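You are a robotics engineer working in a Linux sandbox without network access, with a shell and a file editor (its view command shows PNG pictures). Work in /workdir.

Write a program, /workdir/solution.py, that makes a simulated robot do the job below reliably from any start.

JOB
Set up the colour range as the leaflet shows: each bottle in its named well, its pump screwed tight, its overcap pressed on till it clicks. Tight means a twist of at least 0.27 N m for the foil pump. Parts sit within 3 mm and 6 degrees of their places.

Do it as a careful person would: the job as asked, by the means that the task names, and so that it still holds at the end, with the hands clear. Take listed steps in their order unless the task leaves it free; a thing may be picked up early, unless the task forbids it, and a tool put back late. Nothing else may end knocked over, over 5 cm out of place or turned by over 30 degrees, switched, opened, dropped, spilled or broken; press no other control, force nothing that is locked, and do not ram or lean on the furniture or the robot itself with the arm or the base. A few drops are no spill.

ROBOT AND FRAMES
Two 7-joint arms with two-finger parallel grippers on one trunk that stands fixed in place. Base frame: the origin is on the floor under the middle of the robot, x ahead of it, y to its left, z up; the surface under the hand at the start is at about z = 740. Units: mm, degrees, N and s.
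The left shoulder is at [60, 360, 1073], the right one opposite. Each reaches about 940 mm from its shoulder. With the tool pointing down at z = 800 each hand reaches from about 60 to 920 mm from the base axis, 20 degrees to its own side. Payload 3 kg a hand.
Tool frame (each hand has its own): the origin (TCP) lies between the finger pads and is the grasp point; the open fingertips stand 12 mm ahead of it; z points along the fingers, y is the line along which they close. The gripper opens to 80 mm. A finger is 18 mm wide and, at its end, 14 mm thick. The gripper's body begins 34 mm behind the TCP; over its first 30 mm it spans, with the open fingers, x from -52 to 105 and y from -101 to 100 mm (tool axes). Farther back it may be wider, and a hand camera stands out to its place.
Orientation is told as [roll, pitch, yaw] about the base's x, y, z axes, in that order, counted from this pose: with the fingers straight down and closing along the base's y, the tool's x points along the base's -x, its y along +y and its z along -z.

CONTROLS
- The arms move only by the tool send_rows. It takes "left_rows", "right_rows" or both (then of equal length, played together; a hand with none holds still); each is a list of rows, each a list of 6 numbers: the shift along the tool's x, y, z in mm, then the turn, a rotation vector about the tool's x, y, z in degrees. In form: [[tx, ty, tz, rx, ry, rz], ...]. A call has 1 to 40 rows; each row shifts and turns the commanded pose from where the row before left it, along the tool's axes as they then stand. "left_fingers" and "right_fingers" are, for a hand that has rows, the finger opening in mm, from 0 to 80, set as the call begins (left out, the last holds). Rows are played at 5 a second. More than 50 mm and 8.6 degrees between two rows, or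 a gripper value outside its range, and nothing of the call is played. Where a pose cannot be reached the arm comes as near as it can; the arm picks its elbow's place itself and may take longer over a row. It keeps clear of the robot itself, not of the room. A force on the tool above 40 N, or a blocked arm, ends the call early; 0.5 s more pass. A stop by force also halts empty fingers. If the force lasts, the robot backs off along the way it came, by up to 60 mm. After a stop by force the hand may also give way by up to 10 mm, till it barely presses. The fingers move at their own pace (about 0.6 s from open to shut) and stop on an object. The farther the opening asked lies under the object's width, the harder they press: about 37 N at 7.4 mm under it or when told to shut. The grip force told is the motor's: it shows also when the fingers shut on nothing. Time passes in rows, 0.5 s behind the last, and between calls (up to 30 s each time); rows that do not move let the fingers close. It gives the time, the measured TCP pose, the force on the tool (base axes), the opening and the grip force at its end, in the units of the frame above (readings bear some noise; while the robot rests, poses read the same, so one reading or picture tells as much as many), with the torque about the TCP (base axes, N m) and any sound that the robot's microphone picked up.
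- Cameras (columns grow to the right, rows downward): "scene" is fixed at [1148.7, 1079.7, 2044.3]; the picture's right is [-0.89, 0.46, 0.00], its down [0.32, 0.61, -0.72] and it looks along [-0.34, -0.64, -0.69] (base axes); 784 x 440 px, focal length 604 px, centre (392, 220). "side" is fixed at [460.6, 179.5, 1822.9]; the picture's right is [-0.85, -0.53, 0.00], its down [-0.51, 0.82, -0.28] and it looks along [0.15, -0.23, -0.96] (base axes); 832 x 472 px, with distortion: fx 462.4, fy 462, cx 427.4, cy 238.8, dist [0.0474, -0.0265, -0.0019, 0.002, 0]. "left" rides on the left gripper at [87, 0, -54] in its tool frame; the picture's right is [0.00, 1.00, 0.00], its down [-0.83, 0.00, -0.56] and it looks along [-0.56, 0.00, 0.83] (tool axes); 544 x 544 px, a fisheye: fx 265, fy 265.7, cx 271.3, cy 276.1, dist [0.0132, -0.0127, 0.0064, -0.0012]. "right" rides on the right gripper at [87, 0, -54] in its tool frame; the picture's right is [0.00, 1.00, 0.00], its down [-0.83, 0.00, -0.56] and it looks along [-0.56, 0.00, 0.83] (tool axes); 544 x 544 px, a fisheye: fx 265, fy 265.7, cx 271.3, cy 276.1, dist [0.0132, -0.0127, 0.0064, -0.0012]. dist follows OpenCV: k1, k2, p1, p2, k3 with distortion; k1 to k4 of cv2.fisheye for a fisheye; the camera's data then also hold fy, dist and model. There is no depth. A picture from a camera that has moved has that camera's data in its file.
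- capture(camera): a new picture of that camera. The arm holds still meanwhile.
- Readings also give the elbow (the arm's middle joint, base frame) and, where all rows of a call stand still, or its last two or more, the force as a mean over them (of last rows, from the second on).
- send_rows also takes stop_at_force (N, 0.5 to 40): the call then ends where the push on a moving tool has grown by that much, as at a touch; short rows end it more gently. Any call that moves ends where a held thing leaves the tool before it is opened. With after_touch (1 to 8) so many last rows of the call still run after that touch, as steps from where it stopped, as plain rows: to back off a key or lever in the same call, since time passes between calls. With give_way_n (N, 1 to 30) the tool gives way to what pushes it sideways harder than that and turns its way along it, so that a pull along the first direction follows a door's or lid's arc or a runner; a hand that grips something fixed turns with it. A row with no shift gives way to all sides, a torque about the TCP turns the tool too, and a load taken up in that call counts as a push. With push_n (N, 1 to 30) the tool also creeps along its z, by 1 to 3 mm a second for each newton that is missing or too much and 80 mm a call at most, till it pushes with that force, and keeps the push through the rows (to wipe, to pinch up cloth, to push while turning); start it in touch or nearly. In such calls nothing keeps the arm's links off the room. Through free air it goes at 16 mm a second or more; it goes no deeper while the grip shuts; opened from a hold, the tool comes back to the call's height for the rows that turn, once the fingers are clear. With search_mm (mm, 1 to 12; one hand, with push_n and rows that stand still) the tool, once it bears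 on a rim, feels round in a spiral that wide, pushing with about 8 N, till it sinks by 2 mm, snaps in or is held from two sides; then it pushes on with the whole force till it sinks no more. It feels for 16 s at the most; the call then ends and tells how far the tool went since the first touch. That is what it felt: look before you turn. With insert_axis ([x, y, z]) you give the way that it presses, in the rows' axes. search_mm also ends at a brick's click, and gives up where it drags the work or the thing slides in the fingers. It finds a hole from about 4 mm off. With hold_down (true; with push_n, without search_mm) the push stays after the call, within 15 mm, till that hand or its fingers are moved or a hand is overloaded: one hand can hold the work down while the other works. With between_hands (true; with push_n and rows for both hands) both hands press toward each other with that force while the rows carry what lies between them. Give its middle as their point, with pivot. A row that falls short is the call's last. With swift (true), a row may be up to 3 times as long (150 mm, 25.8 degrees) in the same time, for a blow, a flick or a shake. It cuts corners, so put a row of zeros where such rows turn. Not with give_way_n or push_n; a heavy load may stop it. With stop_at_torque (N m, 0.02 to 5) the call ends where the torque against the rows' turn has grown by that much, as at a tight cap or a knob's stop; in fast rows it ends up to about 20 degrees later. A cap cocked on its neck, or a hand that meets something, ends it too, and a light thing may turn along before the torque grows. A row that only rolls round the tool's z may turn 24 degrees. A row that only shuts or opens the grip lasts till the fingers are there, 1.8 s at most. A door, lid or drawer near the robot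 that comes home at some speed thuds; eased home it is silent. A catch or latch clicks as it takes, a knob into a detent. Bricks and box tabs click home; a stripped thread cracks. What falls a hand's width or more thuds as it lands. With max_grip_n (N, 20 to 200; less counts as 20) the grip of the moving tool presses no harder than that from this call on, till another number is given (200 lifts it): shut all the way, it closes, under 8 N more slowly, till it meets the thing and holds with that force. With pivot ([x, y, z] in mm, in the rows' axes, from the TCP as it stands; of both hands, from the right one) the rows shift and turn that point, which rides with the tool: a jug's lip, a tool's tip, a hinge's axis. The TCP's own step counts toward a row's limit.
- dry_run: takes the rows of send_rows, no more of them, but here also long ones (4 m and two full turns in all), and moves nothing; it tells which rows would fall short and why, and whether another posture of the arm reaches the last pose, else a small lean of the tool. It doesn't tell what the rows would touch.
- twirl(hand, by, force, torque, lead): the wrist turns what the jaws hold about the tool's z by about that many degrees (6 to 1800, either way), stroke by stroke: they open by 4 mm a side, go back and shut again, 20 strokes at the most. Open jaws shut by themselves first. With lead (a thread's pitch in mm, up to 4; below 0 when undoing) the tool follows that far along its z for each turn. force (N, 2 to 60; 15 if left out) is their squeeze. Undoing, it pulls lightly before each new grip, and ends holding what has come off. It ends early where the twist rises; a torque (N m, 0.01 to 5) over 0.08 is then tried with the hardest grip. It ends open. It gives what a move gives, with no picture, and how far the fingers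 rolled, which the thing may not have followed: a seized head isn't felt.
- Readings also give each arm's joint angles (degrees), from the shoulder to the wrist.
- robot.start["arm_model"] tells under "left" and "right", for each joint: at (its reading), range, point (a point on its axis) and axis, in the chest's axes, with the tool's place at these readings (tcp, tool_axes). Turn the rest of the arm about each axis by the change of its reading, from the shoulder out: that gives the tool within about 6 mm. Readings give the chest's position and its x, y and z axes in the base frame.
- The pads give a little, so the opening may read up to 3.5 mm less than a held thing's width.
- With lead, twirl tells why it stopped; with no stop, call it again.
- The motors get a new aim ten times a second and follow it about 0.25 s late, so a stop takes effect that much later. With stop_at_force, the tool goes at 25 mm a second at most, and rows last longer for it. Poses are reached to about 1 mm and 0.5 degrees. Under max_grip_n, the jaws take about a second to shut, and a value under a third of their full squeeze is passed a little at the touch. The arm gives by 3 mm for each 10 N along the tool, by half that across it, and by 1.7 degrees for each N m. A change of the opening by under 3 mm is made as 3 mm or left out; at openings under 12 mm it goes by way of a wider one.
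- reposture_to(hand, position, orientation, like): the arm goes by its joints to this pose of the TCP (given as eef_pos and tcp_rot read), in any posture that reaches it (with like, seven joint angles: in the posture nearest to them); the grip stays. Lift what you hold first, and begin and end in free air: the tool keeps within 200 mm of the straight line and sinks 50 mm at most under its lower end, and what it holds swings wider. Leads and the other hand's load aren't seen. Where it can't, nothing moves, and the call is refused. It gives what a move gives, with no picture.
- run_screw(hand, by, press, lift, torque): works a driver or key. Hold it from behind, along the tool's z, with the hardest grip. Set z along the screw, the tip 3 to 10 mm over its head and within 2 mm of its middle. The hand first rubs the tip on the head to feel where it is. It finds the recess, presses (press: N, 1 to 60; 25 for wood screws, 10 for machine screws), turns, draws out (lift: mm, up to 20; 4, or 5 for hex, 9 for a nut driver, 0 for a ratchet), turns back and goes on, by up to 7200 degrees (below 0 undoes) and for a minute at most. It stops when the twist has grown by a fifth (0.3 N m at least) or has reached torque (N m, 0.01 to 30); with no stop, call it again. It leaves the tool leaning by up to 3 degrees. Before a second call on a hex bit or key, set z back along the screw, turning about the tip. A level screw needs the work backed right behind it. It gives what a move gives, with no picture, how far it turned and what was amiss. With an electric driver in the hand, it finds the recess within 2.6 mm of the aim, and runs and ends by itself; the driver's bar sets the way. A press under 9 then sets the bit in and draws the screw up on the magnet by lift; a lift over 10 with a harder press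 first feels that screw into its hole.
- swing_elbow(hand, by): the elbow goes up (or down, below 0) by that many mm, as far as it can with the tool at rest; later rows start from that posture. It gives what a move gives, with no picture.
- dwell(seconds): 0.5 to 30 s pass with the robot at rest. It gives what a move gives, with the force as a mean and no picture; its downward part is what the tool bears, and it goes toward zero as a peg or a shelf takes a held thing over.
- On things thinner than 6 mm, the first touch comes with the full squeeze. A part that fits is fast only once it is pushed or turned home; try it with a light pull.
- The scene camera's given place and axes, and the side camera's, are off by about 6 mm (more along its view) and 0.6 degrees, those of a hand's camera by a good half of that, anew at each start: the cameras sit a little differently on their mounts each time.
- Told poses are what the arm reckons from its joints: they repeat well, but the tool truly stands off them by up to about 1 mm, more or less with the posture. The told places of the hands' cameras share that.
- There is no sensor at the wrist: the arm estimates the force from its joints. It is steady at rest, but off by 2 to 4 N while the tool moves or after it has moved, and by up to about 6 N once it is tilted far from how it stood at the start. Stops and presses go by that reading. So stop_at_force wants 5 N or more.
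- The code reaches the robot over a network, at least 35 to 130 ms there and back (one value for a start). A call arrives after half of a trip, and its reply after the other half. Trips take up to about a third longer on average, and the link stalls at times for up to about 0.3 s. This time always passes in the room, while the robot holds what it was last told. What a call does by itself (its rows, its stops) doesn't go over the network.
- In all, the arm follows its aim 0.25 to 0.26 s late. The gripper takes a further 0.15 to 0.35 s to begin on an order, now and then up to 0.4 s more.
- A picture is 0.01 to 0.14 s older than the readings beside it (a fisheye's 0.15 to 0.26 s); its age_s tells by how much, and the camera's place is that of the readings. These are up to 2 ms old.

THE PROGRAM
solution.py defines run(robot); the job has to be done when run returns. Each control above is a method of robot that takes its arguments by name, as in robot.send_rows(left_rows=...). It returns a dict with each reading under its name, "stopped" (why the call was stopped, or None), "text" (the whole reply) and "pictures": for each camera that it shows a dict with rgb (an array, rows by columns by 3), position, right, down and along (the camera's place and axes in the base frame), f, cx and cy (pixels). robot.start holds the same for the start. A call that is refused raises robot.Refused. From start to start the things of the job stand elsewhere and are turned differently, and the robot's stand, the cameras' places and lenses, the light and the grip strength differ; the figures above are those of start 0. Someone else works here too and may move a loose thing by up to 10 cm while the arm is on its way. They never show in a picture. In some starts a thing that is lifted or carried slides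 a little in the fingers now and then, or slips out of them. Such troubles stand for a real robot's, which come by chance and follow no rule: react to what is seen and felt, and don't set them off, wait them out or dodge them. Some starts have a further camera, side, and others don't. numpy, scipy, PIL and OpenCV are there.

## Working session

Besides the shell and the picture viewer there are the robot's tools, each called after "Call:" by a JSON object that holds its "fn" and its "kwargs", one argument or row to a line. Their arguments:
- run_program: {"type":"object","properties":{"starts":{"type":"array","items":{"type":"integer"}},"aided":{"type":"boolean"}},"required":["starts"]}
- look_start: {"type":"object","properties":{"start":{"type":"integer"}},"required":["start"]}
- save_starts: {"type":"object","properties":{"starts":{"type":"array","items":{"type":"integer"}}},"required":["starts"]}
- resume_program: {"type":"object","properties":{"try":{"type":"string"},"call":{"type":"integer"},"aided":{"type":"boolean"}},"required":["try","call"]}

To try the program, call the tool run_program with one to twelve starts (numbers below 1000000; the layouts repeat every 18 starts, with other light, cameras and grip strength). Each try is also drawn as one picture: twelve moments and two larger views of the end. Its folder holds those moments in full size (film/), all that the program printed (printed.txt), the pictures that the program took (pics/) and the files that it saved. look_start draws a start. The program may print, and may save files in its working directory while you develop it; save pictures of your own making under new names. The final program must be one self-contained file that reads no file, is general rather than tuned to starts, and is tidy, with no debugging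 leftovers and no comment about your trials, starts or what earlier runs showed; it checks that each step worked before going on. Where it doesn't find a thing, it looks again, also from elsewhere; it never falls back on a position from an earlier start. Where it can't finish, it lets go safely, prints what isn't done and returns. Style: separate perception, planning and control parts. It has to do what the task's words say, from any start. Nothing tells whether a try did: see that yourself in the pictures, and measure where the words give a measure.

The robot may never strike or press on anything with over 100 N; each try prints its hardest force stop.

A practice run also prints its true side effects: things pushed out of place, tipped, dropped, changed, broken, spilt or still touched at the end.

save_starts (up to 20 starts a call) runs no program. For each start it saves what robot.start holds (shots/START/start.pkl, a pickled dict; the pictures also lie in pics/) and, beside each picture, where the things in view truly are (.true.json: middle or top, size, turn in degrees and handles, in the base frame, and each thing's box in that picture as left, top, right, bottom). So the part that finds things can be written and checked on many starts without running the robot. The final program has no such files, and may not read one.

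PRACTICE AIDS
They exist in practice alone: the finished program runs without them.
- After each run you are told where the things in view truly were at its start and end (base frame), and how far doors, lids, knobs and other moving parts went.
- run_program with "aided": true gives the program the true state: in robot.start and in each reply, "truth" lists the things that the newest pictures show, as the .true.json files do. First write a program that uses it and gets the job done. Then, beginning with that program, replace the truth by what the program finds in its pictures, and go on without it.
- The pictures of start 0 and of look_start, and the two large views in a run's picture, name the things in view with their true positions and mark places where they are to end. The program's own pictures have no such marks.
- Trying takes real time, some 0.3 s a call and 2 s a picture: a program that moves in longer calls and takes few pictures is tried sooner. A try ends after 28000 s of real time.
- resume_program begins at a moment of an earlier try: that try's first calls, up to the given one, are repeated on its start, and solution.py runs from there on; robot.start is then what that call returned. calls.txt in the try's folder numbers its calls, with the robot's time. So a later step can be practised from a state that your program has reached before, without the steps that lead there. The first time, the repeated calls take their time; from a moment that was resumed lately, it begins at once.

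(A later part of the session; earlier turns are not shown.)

```bash
cd /workdir && ls && wc -l src/*.py && cat src/e1_crew.py
```

```text
base.py
build.py
cam.py
caprows.pkl
crops.py
data.py
dev
e1.py
ed.py
ex1.py
ex10.py
ex11.py
ex12.py
ex2.py
ex3.py
ex4.py
ex5.py
ex6.py
ex7.py
ex8.py
ex9.py
fit0.py
jobsim.py
kin.py
lay.py
leaf.py
leaflets.pkl
meas.py
mont.py
o1.txt
o2.txt
pics
prof.py
runs
scr.py
scr2.py
scr3.py
shots
sol.py
solution.py
src
src_v1
src_v2
src_v3
src_v4
src_v5
start0
sv
t1.py
t10.py
t11.py
t12.py
t13.py
t14.py
t15.py
t16.py
t17.py
t18.py
t19.py
t2.py
t20.py
t21.py
t22.py
t23.py
t24.py
t25.py
t26.py
t27.py
t28.py
t29.py
t3.py
t30.py
t31.py
t32.py
t33.py
t34.py
t35.py
t36.py
t37.py
t38.py
t39.py
t4.py
t40.py
t41.py
t5.py
t6.py
t7.py
t8.py
t9.py
t_kin.py
truth.py
v
vg.py
   376 src/a_model.py
   212 src/b1_view.py
   182 src/b2_parts.py
   188 src/b2b_contour.py
    24 src/b3_leaflet.py
    66 src/b4_looks.py
   286 src/c1_plan.py
   195 src/c2_grips.py
   214 src/d_control.py
    68 src/e1_crew.py
   221 src/e2_eyes.py
   194 src/e3_skills.py
   162 src/e4_job.py
  2388 total


# ======================================================================================
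# The job: getting about, looking, handling, and the order of the work
# ======================================================================================

class Arms:
    """Both arms: one works while the other keeps out of its way."""

    def __init__(self, robot):
        self.link = Link(robot)
        self.hands = {side: Hand(self.link, side) for side in SIDES}
        self.planner = Planner(robot.start)
        self.world = None
        self.active = "left"

    def relief(self, without=()):
        return Relief(self.world, [part for part in self.world.parts if part not in without])

    def use(self, side):
        if self.active != side:
            self.park(SIDES[1 - SIDES.index(side)])
            self.active = side
        return self.hands[side]

    def park(self, side):
        stop = self.planner.parking(side)
        if np.linalg.norm(self.hands[side].pose.p - stop.pose.p) > 10 and not self._travel(stop):
            self.rise(self.hands[side], 90)
            self.hands[side].reposture(stop.pose, stop.q)

    def rise(self, hand, more=0.0):
        """Straight up, clear of everything."""
        lack = more - self.relief().gap(hand.pose.outer(hand_points(hand.width, hand.load)), TRAVEL)
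        if lack > 1:
            hand.shift(lack * UP, Hand.BRISK)

    def straighten(self, hand):
        """Brings an elbow that has strayed sideways up again, so that it keeps off the walls."""
        if self.planner.elbow_up(hand.side, hand.pose, hand.joints) is not None:
            self.rise(hand, 40)
            q = self.planner.elbow_up(hand.side, hand.pose, hand.joints)
            if q is not None:
                hand.reposture(hand.pose, q)

    def _travel(self, stop, opening=None):
        hand = self.hands[stop.side]
        self.straighten(hand)
        ask = hand.aim, hand.joints, stop, self.relief(), hand_points(max(hand.width, opening or 0), hand.load)
        ways = [(self.planner.routes, Hand.FAST)]
        if hand.load is not None and hand.load.shape is not PUMP:     # a pump's tube keeps it high, whatever the way
            ways.insert(0, (self.planner.low_routes, Hand.LADEN))
        for routes, step in ways:
            for path in routes(*ask):
                if hand.can_follow(path, stop.pose):
                    hand.travel(path, step, opening)
                    return True
        return False

    def go_above(self, stop, opening=None):
        """Brings a hand over a stop, at a height that is clear of everything; if need be, by way of its parking place."""
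        hand = self.use(stop.side)
        if not self._travel(stop, opening):
            self.park(stop.side)
            hand.reposture(*self.planner.parking(stop.side)[1:3])
            if not self._travel(stop, opening):
                raise Trouble(f"no route for the {stop.side} arm")
        return hand
```

```bash
cd /workdir && cat src/d_control.py src/e4_job.py
```

```text
# ======================================================================================
# Control: moving one hand, and feeling with it
# ======================================================================================

class Link:
    """The robot, its latest readings, and the snaps that it has heard."""

    def __init__(self, robot):
        self.robot = robot
        self.readings = robot.start
        self.snaps = 0

    def call(self, control, **arguments):
        try:
            self.readings = getattr(self.robot, control)(**arguments)
        except self.robot.Refused as refusal:
            raise Trouble(f"{control} was refused: {refusal}") from refusal
        sounds = [line for line in self.readings["text"].splitlines() if line.startswith("heard")]
        self.snaps += any("snap" in line or "click" in line for line in sounds)
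        return self.readings


def rows_through(places, turns):
    """One row for each step from pose to pose."""
    back = turns[:-1].inv()
    return np.c_[back.apply(np.diff(places, axis=0)), (back * turns[1:]).as_rotvec(degrees=True)].tolist()


def rows_along(path, step, sweep=7.5):
    """Rows that follow a path evenly, each at most so many mm and degrees long."""
    turns = Rotation.from_matrix(path.R)
    lengths = np.maximum(np.linalg.norm(np.diff(path.p, axis=0), axis=1) / step,
                         np.degrees((turns[:-1].inv() * turns[1:]).magnitude()) / sweep)
    marks = np.r_[0, np.cumsum(lengths + 1e-6)]
    even = np.linspace(0, marks[-1], math.ceil(marks[-1]) + 1)
    places = np.stack([np.interp(even, marks, column) for column in path.p.T], 1)
    return rows_through(places, Slerp(marks, turns)(even))


def line(start, end):
    return Pose(np.array([start.p, end.p]), np.array([start.R, end.R]))


class Hand:
    """One arm with its gripper. It keeps count of its aim, the pose that the rows build on."""
    DOWNWARD = np.diag([-1.0, 1.0, -1.0])
    STILL = [0.0] * 6
    FAST, BRISK, LADEN, CAREFUL, GENTLE = 32.0, 22.0, 16.0, 12.0, 4.0    # mm a row
    TOUCH = 7.0
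    STIFFNESS = 1.9     # N for each mm that the aim lies within something

    def __init__(self, link, side):
        self.link, self.side = link, side
        self.load = None    # what it holds, in the tool's frame
        self.aim = self.pose
        self.pressing = False

    def _reading(self, name):
        return self.link.readings[f"{self.side}_{name}"]

    @property
    def pose(self):
        R = Rotation.from_euler("xyz", self._reading("tcp_rot"), degrees=True).as_matrix() @ self.DOWNWARD
        return Pose(np.array(self._reading("eef_pos"), float), R)

    @property
    def joints(self):
        return np.radians(self._reading("joint angles"))

    @property
    def width(self):
        return self._reading("width")

    @property
    def push(self):
        """How hard the tool pushes downward."""
        return self._reading("ft_force")[2]

    @property
    def squeezing(self):
        return self._reading("grip_force") > 6 and self.width > 8

    def play(self, rows, fingers=None, **options):
        """Plays rows and tells why they were stopped, if they were."""
        if fingers is not None:
            options[f"{self.side}_fingers"] = float(fingers)
        for first in range(0, len(rows), 40):
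            some = rows[first:first + 40]
            stopped = self.link.call("send_rows", **{f"{self.side}_rows": some}, **options)["stopped"]
            self._move_aim(some, stopped)
            self.check_hold()
            if stopped:
                return stopped
        return None

    def _move_aim(self, rows, stopped):
        """The aim follows the rows. A stop sets it to the tool's pose, and in free air it drifts toward that."""
        (p, R), pose = self.aim, self.pose
        for row in rows:
            p, R = p + R @ row[:3], R @ Rotation.from_rotvec(row[3:], degrees=True).as_matrix()
        share = 1.0 if stopped else 0.0 if self.pressing else 0.3 if np.linalg.norm(pose.p - p) < 6 else 1.0
        self.aim = Pose(p + share * (pose.p - p), Slerp([0, 1], Rotation.from_matrix([R, pose.R]))(share).as_matrix())

    def check_hold(self):
        if self.load is not None and not self.squeezing:
            raise Trouble(f"the {self.load} slipped out of the {self.side} hand")

    def rest(self, seconds=0.5):
        self.link.call("dwell", seconds=seconds)
        self.check_hold()

    def picture(self):
        """A picture of the hand's camera, taken at rest."""
        self.rest()
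        return self.link.robot.capture(camera=self.side)["pictures"][self.side]

    def follow(self, path, step, fingers=None):
        """Goes along a path through free air."""
        stopped = self.play(rows_along(path, step), fingers)
        if stopped or np.linalg.norm(self.pose.p - path.p[-1]) > 8:
            raise Trouble(f"the {self.side} arm did not get through: {stopped}")

    def move(self, pose, step=CAREFUL, fingers=None):
        self.follow(line(self.aim, pose), step, fingers)

    def can_follow(self, path, last):
        keep = np.unique(np.linspace(0, len(path.p) - 1, 30).round().astype(int))
        rows = rows_through(np.vstack([self.aim.p, path.p[keep], last.p]),
                            Rotation.from_matrix([self.aim.R, *path.R[keep], last.R]))
        return "fall short" not in self.link.robot.dry_run(**{f"{self.side}_rows": rows})["text"]

    def travel(self, path, step, fingers=None):
        """Straight up to the path's start, and along it."""
        if path.p[0, 2] - self.aim.p[2] > 1:
            self.move(path.at(0), self.BRISK)
        onward = Pose(np.vstack([self.aim.p, path.p[1:]]), np.vstack([self.aim.R[None], path.R[1:]]))
        self.follow(onward, step, fingers)

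    def reposture(self, pose, q):
        angles = Rotation.from_matrix(pose.R @ self.DOWNWARD).as_euler("xyz", degrees=True)
        self.link.call("reposture_to", hand=self.side, position=pose.p.tolist(), orientation=angles.tolist(),
                       like=np.degrees(q).tolist())
        self.aim = self.pose
        self.check_hold()

    def shift(self, by, step=GENTLE, wait=0, **options):
        """Shifts the aim by a vector of the base frame, whatever the tool meets."""
        return self.play(rows_along(line(self.aim, self.aim.shifted(by)), step) + [self.STILL] * wait, **options)

    def sink(self, point):
        """Goes down to a point, or till it touches; tells how far above the point it stays."""
        self.pressing = True
        for _ in range(5):
            before = self.pose.p[2]
            stopped = self.shift(point - self.aim.p, 5.0, wait=1, stop_at_force=self.TOUCH)
            short = self.pose.p[2] - point[2]
            if not stopped or short < 4.5 or before - self.pose.p[2] < 1:
                break
        self.ease()
        return short

    def ease(self):
        """Stops pressing."""
        lean = self.pose.p - self.aim.p
        if self.pressing and lean[2] > 1.5:
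            self.shift(lean, 6.0)
        self.pressing = False

    def grasp(self, fit):
        """Closes the fingers, with each of the limits to their squeeze in turn; tells whether they hold what they should."""
        for limit in fit.squeezes:
            self.play([self.STILL] * 4, fingers=0, max_grip_n=limit)
            if not -3.5 < self.width - fit.width < 5:
                return False
        return self.width - fit.width < 2

    def open(self, opening):
        self.load = None
        self.play([self.STILL] * 4, fingers=opening)

    def bear_down(self, spot, push, lowest):
        """Presses downward till the force reads that much, and keeps the tool over the spot meanwhile."""
        self.pressing = True
        for _ in range(7):
            lack, aside = push - self.push, (spot - self.pose.p) * [1, 1, 0]
            if -3 < lack < 1.5 and np.linalg.norm(aside) < 1.8:
                return
            if self.pose.p[2] < lowest or self.pose.p[2] - self.aim.p[2] > 32:
                raise Trouble(f"the {self.side} hand finds nothing firm to press on")
            self.shift(0.8 * aside - np.clip(lack / self.STIFFNESS, -4, 9) * UP, wait=1)

    def roll(self, angle, step, lead=0.0, **options):
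        """Rolls the tool clockwise round its own axis, and advances it by the lead for each turn."""
        count = math.ceil(abs(angle) / step)
        return self.play([[0, 0, lead * angle / count / 360, 0, 0, angle / count]] * count, **options)

    def rub(self, pivot, swing, radius):
        """Presses lightly and spirals outward, swinging to and fro round the pivot so that friction drags nothing along.

        Tells how far the tool sank meanwhile.
        """
        height, (low, high) = self.pose.p[2], swing
        self.pressing = True
        self.shift((height - 3.2 - self.aim.p[2]) * UP)
        upright = angle_between(self.aim.R[:, 2], -UP) < 2
        travelled = np.arange(41) * (18.0 if upright else 8.0) + high - 2 * low
        R = turn(-self.aim.R[:, 2] if upright else UP, low + np.abs(travelled % (2 * (high - low)) - (high - low)))
        out = radius * np.sqrt(np.linspace(0, 1, 41))
        places = pivot + R @ (self.aim.p - pivot) + out[:, None] * heading(out / radius * 950)
        self.play(rows_through(places, Rotation.from_matrix(R @ self.aim.R)))
        self.ease()
        return height - self.pose.p[2]


class Job:
    """The order of the work, and what to do when a step goes wrong."""
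    TRIES = 6
    EASY, BLOCKED = 8.0, 9.0    # costs: of a transfer that needs no better one, and of a grip that is too cramped

    def __init__(self, robot):
        self.arms = Arms(robot)
        self.eyes = Eyes(self.arms)
        self.skills = Skills(self.arms, self.eyes)
        self.lost = None    # a part that has just gone missing

    @property
    def world(self):
        return self.arms.world

    @property
    def handling(self):
        return self.skills.handling

    def work(self):
        """All bottles first, then all pumps, then all overcaps. Where a step fails twice, the other wells go first."""
        self.eyes.get_bearings()
        steps = {BOTTLE: self.stand_bottle, PUMP: self.fit_pump, CAP: self.fit_cap}
        tries = Counter()
        while due := [well for well in self.world.wells if well.due and tries[well, well.due] < self.TRIES]:
            well = min(due, key=lambda well: (SHAPES.index(well.due), tries[well, well.due] // 2))
            tries[well, well.due] += 1
            try:
                self.free_hand()
                if self.lost is not None:
                    lost, self.lost = self.lost, None
                    self.eyes.search_near(lost)
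                steps[well.due](well)
            except Trouble as trouble:
                print(f"{trouble}; trying anew")
                if isinstance(trouble, Gone):
                    self.lost = trouble.part

    def free_hand(self):
        """After a step that broke off: the hand lets go of what it only grips, and sets down what it carries."""
        hand = self.arms.hands[self.arms.active]
        if hand.load is not None and not hand.squeezing:
            self.lost = self.skills.release(hand)
        hand.ease()
        if hand.load is not None:
            self.arms.rise(hand)
            self.skills.put_down(hand, self.handling.refuge(hand.side, hand.load, hand.pose, hand.joints, self.arms.relief()))
        elif hand.squeezing:
            hand.open(hand.width + 12)

    def loose(self, shape):
        """The loose parts of a shape, after a search for those that are missing."""
        self.eyes.search(shape)
        return self.world.all_loose(shape)

    def final_relief(self, without=None):
        """The table as it will be when the last overcap is fetched."""
        finished = [part for well in self.world.wells for part in well.finished()]
        return Relief(self.world, finished + [cap for cap in self.world.all_loose(CAP) if cap is not without])

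    def lay_aside(self, part, goal, shun=(), limit=math.inf):
        """Moves a part to a free spot from which it can be brought to the goal, if there is a way under that cost."""
        now = self.arms.relief(without=[part])
        later = self.final_relief(part) if part.shape is CAP else now
        transfer = self.handling.detour(part, goal, now, later, self.goal_relief(goal), shun)
        if transfer is None or transfer.cost > limit:
            return False
        self.skills.put_down(self.skills.pick(transfer), transfer.goal)
        return True

    def goal_relief(self, goal):
        return self.arms.relief(without=[part for part in self.world.parts
                                         if part.shape is not BOTTLE and part.distance(goal.foot) < 8])

    def fetch(self, choose, well, shape):
        """Picks up one of the parts that `choose` gives, in a grip in which it can be put into its seat at the well."""
        goal = well.seat(shape)
        for detours in range(3):
            parts = choose()
            if not parts:
                raise Trouble(f"no {shape.name} is found for the {well.name} well")
            parts = [part for part in parts if not part.lying and part.distance(well.floor) < 8] or parts
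            reliefs = {part: self.arms.relief(without=[part]) for part in parts}
            best = cheapest(self.handling.transfer(part, [goal], reliefs[part], self.goal_relief(goal)) for part in parts)
            if best and (best.cost < self.EASY or detours):
                break
            part = min(parts, key=lambda part: self.handling.pick_cost(part, reliefs[part]))
            if detours == 2 or not self.lay_aside(part, goal, limit=best.cost - 1 if best else math.inf):
                break
        if best is None:
            raise Trouble(f"no {shape.name} can be brought to the {well.name} well")
        return self.skills.pick(best)

    def rescue_caps(self, well):
        """Moves the overcaps that would be out of reach once the wells are filled, and the bottles that hinder that."""
        wells = dict(zip(WELL_NAMES, self.world.wells))
        for cap in self.world.all_loose(CAP) if self.eyes.fruitless[CAP] else self.loose(CAP):
            if cap.distance(well.floor) < 200 and self.handling.pick_cost(cap, self.final_relief(cap)) > self.BLOCKED:
                for bottle in sorted(self.world.all_loose(BOTTLE), key=lambda bottle: bottle.distance(cap.middle)) + [None]:
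                    if self.lay_aside(cap, wells["blue"].finished()[2]) or not bottle or bottle.distance(cap.middle) > 190:
                        break
                    self.lay_aside(bottle, wells[bottle.colour].seat(BOTTLE), [cap])

    def stand_bottle(self, well):
        self.eyes.search(BOTTLE)
        self.rescue_caps(well)
        hand = self.fetch(lambda: [bottle for bottle in self.loose(BOTTLE) if bottle.colour == well.name], well, BOTTLE)
        self.skills.insert(hand, well)

    def next_pumps(self):
        """A pump that lies about, before those that hang nearest to the plinth."""
        return sorted(self.loose(PUMP), key=lambda pump: (not pump.lying, pump.distance(self.world.station.p)))[:2]

    def fit_pump(self, well):
        self.eyes.search(PUMP)
        if not well.has(PUMP):
            hand = self.fetch(self.next_pumps, well, PUMP)
            self.skills.insert(hand, well)
        self.skills.screw(well)

    def oriented_caps(self):
        for cap in self.loose(CAP):
            if not cap.oriented:
                self.eyes.orient(cap)
        return self.world.all_loose(CAP)

    def fit_cap(self, well):
        self.eyes.search(CAP)
        if not well.has(CAP):
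            hand, snaps = self.fetch(self.oriented_caps, well, CAP), self.arms.link.snaps
            self.skills.insert(hand, well)
            well.clicked = self.arms.link.snaps > snaps
        if not well.clicked:
            self.skills.press(well)

    def finish(self):
        """Lets go, takes both hands out of the way, and tells what is left undone."""
        if self.world is None:
            print("Not done: nothing was set up.")
            return
        for _ in range(3):
            try:
                self.free_hand()
                for side in SIDES:
                    self.arms.park(side)
                break
            except Trouble as trouble:
                print(trouble)
        lacks = {BOTTLE: "no bottle", PUMP: "no tight pump", CAP: "no clicked overcap"}
        undone = [f"the {well.name} well has {lacks[well.due]}" for well in self.world.wells if well.due]
        print(f"Not done: {'; '.join(undone)}." if undone else "The colour range is set up.")


def run(robot):
    job = Job(robot)
    try:
        job.work()
    except Exception as trouble:    # whatever stops the work, the hands still have to let go safely
        print(f"Cannot go on: {trouble}")
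    job.finish()
```

```bash
cd /workdir && cat src/e3_skills.py src/e2_eyes.py
```

```text
class Skills:
    """What one hand does with one part, each step checked by sight or by feel."""
    STANDOFF = 30.0
    # How far above its seat each part first meets what it goes into or onto.
    ENTRY = {BOTTLE: -WELL_FLOOR, PUMP: BOTTLE.top - PUMP_SEATED - PUMP.bottom, CAP: PUMP.top - CAP_RESTING}
    # Where else to try, in mm from the aim, when a part catches there.
    OFFSETS = np.vstack([np.zeros(3), 2.5 * heading(np.arange(0.0, 360, 90)), 5.0 * heading(np.arange(45.0, 405, 60))])
    RUBS = (2.2, 3.2, 2.6, 3.6, 2.2, 3.2, 4.0)    # how widely to rub a part on a rim, time after time
    SEATED = 5.5                                  # what stays lower than this over its seat is past the rim
    SCREW_PUSH, CAP_PUSH, TIGHT_TWIST = 33.0, 32.0, 0.3

    def __init__(self, arms, eyes):
        self.arms, self.eyes = arms, eyes

    @property
    def world(self):
        return self.arms.world

    @property
    def handling(self):
        return Handling(self.arms.planner, self.world)

    def pick(self, transfer):
        """Takes the part in the planned grip, after a look from above and another from close by."""
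        part, grip, fit = transfer.part, transfer.grip, transfer.grip.fit
        hand = self.arms.go_above(transfer.pick, fit.opening)
        self.eyes.confirm(part, [self.eyes.view(hand)])
        hand.move(aligned(transfer.pick.pose, grip.held, part).raised(self.STANDOFF))
        self.eyes.confirm(part, [self.eyes.view(hand)], 3.0)
        pose = aligned(transfer.pick.pose, grip.held, part)
        hand.move(pose.raised(self.STANDOFF - 4))
        if hand.sink(pose.p) > 2 or not hand.grasp(fit):
            raise self.world.forget(part)
        held = part.seen_from(hand.pose)
        if abs(grip.held.axis[1]) < 0.5:
            held.foot, held.axis = held.foot * [1, 0, 1], unit(held.axis * [1, 0, 1])
        self.world.loose.remove(part)
        self.world.carried.append(held)
        hand.load = held
        hand.move(hand.aim.shifted(self.handling.way_out(part)))
        return hand

    def bring_over(self, hand, goal, height, well=None):
        """Carries the load to that height over its goal, with a look at how it sits in the fingers. Tells the views."""
        relief = self.arms.relief(without=well.parts[1:] if well else [])
        stop = self.handling.put(hand.side, hand.load, goal, relief, hand.joints)
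        if stop is None:
            raise Trouble(f"the {hand.side} hand cannot put the {hand.load} down as it holds it")
        self.arms.go_above(stop)
        views = [self.eyes.view(hand)]
        self.eyes.check_grip(hand, views)
        hand.move(aligned(stop.pose, hand.load, goal).raised(height))
        return views + [self.eyes.view(hand)]

    def put_down(self, hand, goal):
        """Sets the load down at a free spot."""
        self.bring_over(hand, goal, 15 - goal.shape.bottom * (not goal.lying))
        if hand.sink(aligned(hand.aim, hand.load, goal).p - 4 * UP) > 16:
            raise Trouble(f"something is in the way of the {hand.load}")
        part = self.release(hand)
        part.move_to(goal)
        self.world.loose.append(part)
        self.leave(hand)

    def release(self, hand):
        """Opens the fingers; tells where the part then is."""
        part = hand.load.carried_by(hand.pose)
        hand.open(max(FITS[part.shape].opening, hand.width + 12))
        self.world.carried.clear()
        return part

    def leave(self, hand):
        hand.move(hand.aim.raised(45))

    def lower(self, hand, seat, offset=0.0):
        """Lowers the load toward its seat till it touches; tells how far above the seat it stays."""
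        return hand.sink(aligned(hand.aim, hand.load, seat).p + offset - 3 * UP) - 3

    def insert(self, hand, well):
        """Brings the load down into its seat at the well, and lets it stand there."""
        shape = hand.load.shape
        short, entered = self.ENTRY[shape] + 9, self.ENTRY[shape] - 6
        views = self.bring_over(hand, well.seat(shape), short + 3, well)
        seen = not well.parts or self.eyes.measure(well, views)
        for offset in self.OFFSETS[:5 if shape is CAP else None]:
            hand.move(aligned(hand.aim, hand.load, well.seat(shape)).shifted(offset).raised(short))
            short = self.lower(hand, well.seat(shape), offset)
            if short < -2.5 and not seen and not well.tight:
                raise well.lose()
            for radius in self.RUBS:
                if shape is not BOTTLE and self.SEATED < short < entered:
                    short = self.work_in(hand, well, short, radius)
            if short < entered:
                return self.let_stand(hand, well, shape is BOTTLE or short <= self.SEATED)
            short += 3
            hand.shift(3 * UP)
        if shape is CAP:
            hand.load.move_to(hand.load.turned_round())
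            raise Trouble(f"the overcap does not go over the pump at the {well.name} well, so it must be upside down")
        raise Trouble(f"the {hand.load} does not find its way in at the {well.name} well")

    def work_in(self, hand, well, short, radius):
        """Works a pump or an overcap over the close-fitting rim that it rests on; tells how far above its seat it stays."""
        shape, pivot = hand.load.shape, hand.load.carried_by(hand.aim).foot
        swing = self.arms.planner.swing(hand.side, hand.aim, hand.joints, pivot, self.arms.relief(well.parts), hand.width)
        if hand.rub(pivot, swing, radius) < 1.5:
            hand.shift(3 * UP)
            views = [self.eyes.view(hand)]
            self.eyes.check_grip(hand, views)
            self.eyes.measure(well, views)
            hand.move(aligned(hand.aim, hand.load, well.seat(shape)).raised(short + 2))
        return self.lower(hand, well.seat(shape))

    def let_stand(self, hand, well, seated):
        """Lets go of a part at a well, and looks whether it stays in its seat."""
        seat, part = well.seat(hand.load.shape), self.release(hand)
        part.move_to(seat)
        well.parts.append(part)
        self.leave(hand)
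        if not seated:
            raise well.lose()
        self.eyes.check_well(well, hand)

    def upright_stop(self, well, height, opening):
        """Where the hand that can best do so stands upright at that height over a well."""
        relief, place = self.arms.relief(well.parts[1:]), well.parts[-1].foot * [1, 1, 0] + height * UP
        stops = [self.arms.planner.upright(hand.side, place, relief, opening, hand.joints) for hand in self.arms.hands.values()]
        stop = min(filter(None, stops), key=lambda stop: stop.cost + 2.5 * (stop.side != self.arms.active), default=None)
        if stop is None:
            raise Trouble(f"no hand can stand upright over the {well.name} well")
        return stop

    def screw(self, well):
        """Screws the pump down stroke by stroke. The push keeps the bottle from turning till the pump is tight."""
        pump, fit, planner = well.parts[1], FITS[PUMP], self.arms.planner
        stop = planner.wound_back(self.upright_stop(well, pump.foot[2] + fit.height, fit.opening))
        hand, chain = self.arms.go_above(stop, fit.opening), planner.chains[stop.side]
        seen = self.eyes.measure(well, [self.eyes.view(hand)])
        hand.move(Pose(pump.point(fit.height + 20), stop.pose.R))
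        for _ in range(6):
            if abs(hand.sink(pump.point(fit.height))) > 2:
                raise Trouble(f"the fingers met something at the {well.name} well")
            if not hand.grasp(fit):
                raise Trouble(f"the fingers did not close well on the pump at the {well.name} well") if seen else well.lose()
            self.twist(hand, well, chain.room(hand.joints)[1] - 5)
            hand.open(fit.opening)
            if well.tight:
                return self.leave(hand)
            hand.roll(10 - chain.room(hand.joints)[0], 20)
            hand.move(Pose(pump.point(fit.height + 2), frame(-UP, hand.aim.R[:, 0])))
        raise Trouble(f"the pump at the {well.name} well does not come tight")

    def twist(self, hand, well, stroke):
        """One stroke with the gripped pump. Once its thread is used up, it is tight if the twist rises far enough."""
        push, lowest, used_up = hand.push + self.SCREW_PUSH, hand.pose.p[2] - 8, well.turned > THREAD_TURN
        if used_up:
            hand.bear_down(well.floor, push, lowest)
            well.tight = "torque" in (hand.roll(40, 5, stop_at_torque=self.TIGHT_TWIST) or "")
            stroke = 80 if well.tight else stroke - 40
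        for _ in range(2):
            hand.bear_down(well.floor, push, lowest)
            if not hand.roll(stroke / 2, 8 if well.tight else 15, THREAD_LEAD * (not used_up)):
                well.turned += stroke / 2
        hand.ease()
        hand.move(Pose(well.floor * [1, 1, 0] + (hand.pose.p[2] + 0.5) * UP, frame(-UP, hand.aim.R[:, 0])), Hand.GENTLE)
        bottle, pump = well.parts
        bottle.foot = well.floor.copy()
        pump.foot = bottle.point(max(PUMP_SEATED - THREAD_LEAD * well.turned / 360, PUMP_TIGHT))

    def press(self, well):
        """Presses the overcap with the shut fingers till it clicks."""
        cap = well.parts[-1]
        stop = self.upright_stop(well, cap.foot[2] + CAP.top + FINGER_AHEAD, 0.0)
        hand = self.arms.go_above(stop, 0.0)
        hand.move(stop.pose.raised(10))
        idle, snaps = hand.push, self.arms.link.snaps
        short = hand.sink(stop.pose.p - 3 * UP)
        if short < 1.2:
            raise well.lose()
        if short > 7:
            cap = well.parts.pop().raised(short - 3)
            self.world.loose.append(cap.turned_round() if short > self.ENTRY[CAP] - 3 else cap)
            raise Trouble(f"the overcap at the {well.name} well stands too high")
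        for share in (0.5, 0.75, 1.0):
            if self.arms.link.snaps == snaps:
                hand.bear_down(cap.foot, idle + share * self.CAP_PUSH, stop.pose.p[2] - 6)
        hand.ease()
        well.clicked = self.arms.link.snaps > snaps
        self.leave(hand)
        if not well.clicked:
            raise Trouble(f"the overcap at the {well.name} well did not click")
        cap.foot[2] = well.parts[1].foot[2] + CAP_CLICKED


class Eyes:
    """Takes views with the hands' cameras, and keeps the world up to date with them."""
    # Viewpoints: a target in the station's frame, then the camera's azimuth, elevation and distance from it.
    PLINTH_VIEWS = (((0, 0, 0), 180, 62, 330), ((0, 30, 0), 110, 55, 290), ((0, 10, 0), 180, 85, 250),
                    ((0, 20, 0), 240, 58, 280), ((0, 40, 0), 160, 40, 350))
    NEAR_VIEWS = (((200, 60, 60), 170, 40, 400), ((-110, 160, -15), 180, 70, 290))
    FAR_VIEWS = (((-110, 400, -15), 180, 70, 290), ((-40, 340, -15), 100, 52, 340), ((30, 500, -15), 180, 70, 290),
                 ((130, 380, -15), 180, 68, 300), ((70, 180, -15), 180, 72, 290), ((-50, 290, -15), 250, 55, 320))
    RACK_VIEWS = (((-117, 300, 100), 180, 55, 220), ((-110, 60, -15), 180, 75, 290))
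    USUAL_AREA, WHOLE_AREA = Box(-225, 330, -200, 640, 0), Box(-225, 400, -640, 640, 0)
    # The proof that a guess needs to be worth a closer look, to be believed after that, and to be believed without it.
    FAINT, PROVED, PLAIN = {BOTTLE: 0.03, PUMP: 0.06, CAP: 0.03}, {BOTTLE: 0.1, PUMP: 0.12, CAP: 0.15}, 0.13
    LEANING = 0.05                  # the gain in proof that shows a part to lean on something
    STILL_THERE, GONE = 0.10, 0.03  # the certainty that a known part needs from close by, and from afar
    SLID, SHIFTED = 0.12, 0.2       # gains in certainty: for a held part's slide down, and for any other shift

    def __init__(self, arms):
        self.arms = arms
        self.mounts = {side: np.zeros(6) for side in SIDES}
        self.white = None
        self.fruitless = Counter()  # searches for each shape

    @property
    def world(self):
        return self.arms.world

    def view(self, hand):
        view = View(hand.picture(), hand.pose, hand.width, hand.load)
        view.pose = view.mounted(self.mounts[hand.side])
        return view

    def fit(self, part, views, reach):
        """The part's tracing where the views show it, with an eye to what hides it."""
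        floor = part.foot[2] if part.shape is PUMP and not part.lying else self.world.ground(part.middle)
        return refit(part, views, reach, self.world.parts, floor - 1)

    def look(self, wish, sides=SIDES, subject=None):
        """A view from about the wished place, by the hand that can best take it; None if none can."""
        arms = self.arms
        relief, blinds = arms.relief(), arms.relief(without=[subject])
        stops = [arms.planner.viewpoint(hand.side, relief, blinds, wish, hand.joints, hand.load, hand.width)
                 for hand in map(arms.hands.get, sides)]
        stop = min(filter(None, stops), key=lambda stop: stop.cost + 4 * (stop.side != arms.active), default=None)
        if stop is None:
            return None
        try:
            hand = arms.go_above(stop)
            if np.linalg.norm(hand.pose.p - stop.pose.p) > 5:
                hand.move(stop.pose, Hand.LADEN)
        except Trouble as trouble:
            return print(f"{trouble}; doing without that view")
        return self.view(hand)

    def looks(self, wishes, sides=SIDES, subject=None):
        return list(filter(None, (self.look(wish, sides, subject) for wish in wishes)))

    def tour(self, side, spots, swing=0.0):
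        """Views by one hand; the right one takes them mirrored."""
        station, sign = self.world.station, 1 if side == "left" else -1
        return self.looks([Wish(station.outer(np.array(target) * [1, sign, 1]),
                                bearing(station.R[:, 0]) + sign * (azimuth + swing), elevation, distance)
                           for target, azimuth, elevation, distance in spots], [side])

    def find_station(self):
        """Finds the station roughly, in the first pictures or else in new ones from over the table."""
        arms = self.arms
        views = [View(picture, arms.hands[name].pose if name in SIDES else None)
                 for name, picture in arms.link.robot.start["pictures"].items()]
        station = locate_station(views)
        for hand, _ in itertools.product(arms.hands.values(), range(3)):
            if station is None:
                hand.move(Pose(hand.aim.p + 15 * UP, hand.aim.R @ turn([0, 1, 0], 12.0)))
                views.append(self.view(hand))
                station = locate_station(views)
        if station is None:
            raise Stuck("the plinth with the wells is not to be seen")
        arms.world = World(station)

    def get_bearings(self):
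        """Surveys the table; if that fails, again from other sides."""
        self.find_station()
        for swing in (0, 20, -20):
            try:
                return self.survey(swing)
            except Trouble as trouble:
                print(f"{trouble}; looking anew")
        raise Stuck("the table cannot be made out")

    def survey(self, swing):
        """Measures the station and the cameras' mounts, and finds the leaflet and the parts."""
        near = {"right": self.tour("right", self.PLINTH_VIEWS, swing)}
        wide = {"right": self.tour("right", self.RACK_VIEWS, swing)}
        near["left"] = self.tour("left", self.PLINTH_VIEWS, swing)
        wide["left"] = self.tour("left", self.NEAR_VIEWS + self.FAR_VIEWS, swing)
        station, self.mounts, misfits = calibrate(self.world.station, near)
        if np.median(misfits) > 0.8:
            raise Trouble("the plinth's edges do not fit the pictures")
        for side in SIDES:
            for view in near[side] + wide[side]:
                view.pose = view.mounted(self.mounts[side])
        views = near["right"] + wide["right"] + near["left"] + wide["left"]
        self.arms.world = world = World(station)
        world.leaflet = locate_leaflet(station, near["right"][::2] + near["left"][::2] + wide["left"][::5])
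        self.white = white_point(world, views)
        for shape in SHAPES:
            self.note(shape, views, self.USUAL_AREA, self.PLAIN)

    def guesses(self, shape, views, area):
        """While a part of that shape is missing: tracings of what may be one, for one kind of place after the other."""
        if self.world.missing(shape):
            yield [self.fit(perch, views, 3.0) for perch in self.world.perches(shape)]
        for lying in {BOTTLE: (False, True), PUMP: (True,), CAP: (True, False)}[shape]:
            if self.world.missing(shape):
                yield find_parts(self.world, shape, lying, views, area)
        if self.world.missing(shape) and shape is PUMP:
            yield find_leaning_pumps(self.world, views, area)

    def inspect(self, part):
        """The best tracing of a part in new views from close by: at rest about there, or else leaning on something."""
        world = self.world
        views = self.looks(Wish(part.middle, azimuth, 62, 200) for azimuth in (115.0, 180.0, 245.0))
        ways = [at_rest(world, part.shape, True, [*part.middle[:2], bearing(part.axis) + end]) for end in (0, 180)] \
            if part.lying else [part] + [perch for perch in world.perches(part.shape) if perch.overlaps(part)]
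        rests = [self.fit(way, views, 10.0 if way.lying else 3.0) for way in ways]
        resting = max(rests, key=lambda tracing: tracing.proof)
        leans = [refit_freely(way, views, world.parts) for way in (part, resting.part) if part.shape is not CAP]
        if part.shape is PUMP:
            x, y, _ = world.station.inner(part.middle)
            leans += find_leaning_pumps(world, views, Box(x - 50, x + 50, y - 50, y + 50, 0))
        return max([resting] + leans, key=lambda tracing: tracing.proof + self.LEANING * (tracing is resting))

    def note(self, shape, views, area, plain=math.inf):
        """Adds the missing parts of a shape that the views show; after a closer look, unless their proof is plain."""
        world = self.world
        for found in self.guesses(shape, views, area):
            for tracing in distinct(found)[:world.missing(shape) + 2]:
                if not world.missing(shape) or tracing.proof < self.FAINT[shape]:
                    break
                if tracing.proof < plain or (tracing.part.lying and shape is not CAP):
                    tracing = self.inspect(tracing.part)
                    if tracing.proof < self.PROVED[shape] / (1 + self.fruitless[shape] / 2) or world.knows(tracing.part):
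                        continue
                part = tracing.part
                part.oriented = shape is not CAP or not part.lying
                part.tints = tint_misfit(part, [trace[0] for trace in tracing.traces], self.white) if shape is BOTTLE else None
                world.add(part)
        name_bottles(world)

    def search_near(self, lost):
        """Looks round the place where a part went missing: whether its neighbours are still there, and for what is not."""
        world, station = self.world, self.world.station
        x, y, _ = np.clip(station.inner(lost.middle), [-170, -600, 0], [120, 600, 0])
        spot = station.outer([x, y, MAT.top])
        views = self.looks(Wish(spot + 45 * heading(azimuth), azimuth, 68, 300) for azimuth in (90.0, 160.0, 200.0, 270.0))
        if lost.shape is PUMP:      # it may well be caught high up, on the rack or on a bottle
            views += self.looks(Wish(spot + 140 * UP, azimuth, 58, 260) for azimuth in (120.0, 240.0))
        for part in [part for part in world.loose if part.distance(spot) < 180]:
            if self.fit(part, views, 3.0).certainty < self.GONE and part.colour != "clear":
                world.forget(part)
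        for shape in SHAPES:
            self.note(shape, views, Box(x - 240, x + 240, y - 240, y + 240, 0))

    def search(self, shape):
        """Looks all over the table for the missing parts of a shape, unless that has been in vain twice."""
        views = []
        for swing, side in itertools.product(((0, 35), (-25, 18), ())[self.fruitless[shape]], SIDES):
            if self.world.missing(shape):
                views += self.tour(side, self.PLINTH_VIEWS[1:4] + self.RACK_VIEWS + self.FAR_VIEWS, swing)
                self.note(shape, views, self.WHOLE_AREA)
        self.fruitless[shape] += bool(views and self.world.missing(shape))
        self.world.searched = self.fruitless[BOTTLE] > 1

    def confirm(self, part, views, reach=6.0):
        """Corrects a loose part's place by the views. If it is not there, it counts as missing."""
        tracing = self.fit(part, views, reach)
        if tracing.certainty < self.STILL_THERE / (2 if part.colour == "clear" else 1):
            raise self.world.forget(part)
        # The flatter the sight, the less it tells of how far away the part is.
        level = np.mean([unit(part.middle - view.pose.p) for view in views], 0) * [1, 1, 0]
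        part.foot, part.axis = tracing.part.foot - level * (level @ (tracing.part.middle - part.middle)), tracing.part.axis

    def measure(self, well, views, least=STILL_THERE):
        """Corrects the place of what stands in a well, and tells whether its top part is to be seen there."""
        shift, certainty = refit_stack(well, views, self.world.parts, self.world.station.p[2] - 1)
        for part in well.parts:
            part.foot = part.foot + shift
        return certainty > least

    def check_well(self, well, hand):
        """Looks whether a well's top part stands there, if need be from more sides. A clear bottle hardly shows."""
        top = well.parts[-1]
        if not self.measure(well, [self.view(hand)]) and top.colour != "clear":
            wishes = [Wish(top.point(top.shape.top - 15), azimuth, 50, 170) for azimuth in (135, 180, 225)]
            views = self.looks(wishes, [hand.side], top)
            if views and not self.measure(well, views, self.STILL_THERE / 2):
                raise well.lose()

    def check_grip(self, hand, views):
        """Corrects where the load sits in the fingers. That it slid down is believed sooner than any other shift."""
        held, gain = refit_held(hand.load, views)
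        down = -hand.pose.R[2]
        slide = (held.middle - hand.load.middle) @ down
        if gain > self.SHIFTED:
            hand.load.move_to(held)
        elif gain > self.SLID and slide > 2.5:
            hand.load.foot = hand.load.foot + slide * down

    def orient(self, cap):
        """Looks at a lying overcap from both ends, till it is plain which one is open."""
        views = []
        for swing, elevation in ((0, 70), (22, 66), (-22, 74), (8, 62)):
            views += self.looks((Wish(cap.middle, bearing(cap.axis) + end + swing, elevation, 165) for end in (0, 180)),
                                subject=cap)
            self.confirm(cap, views)
            vote = foot_is_open(cap, views)
            if abs(vote) > 0.12:
                break
        cap.move_to(cap.turned_round() if vote < 0 else cap)
        cap.oriented = True
```

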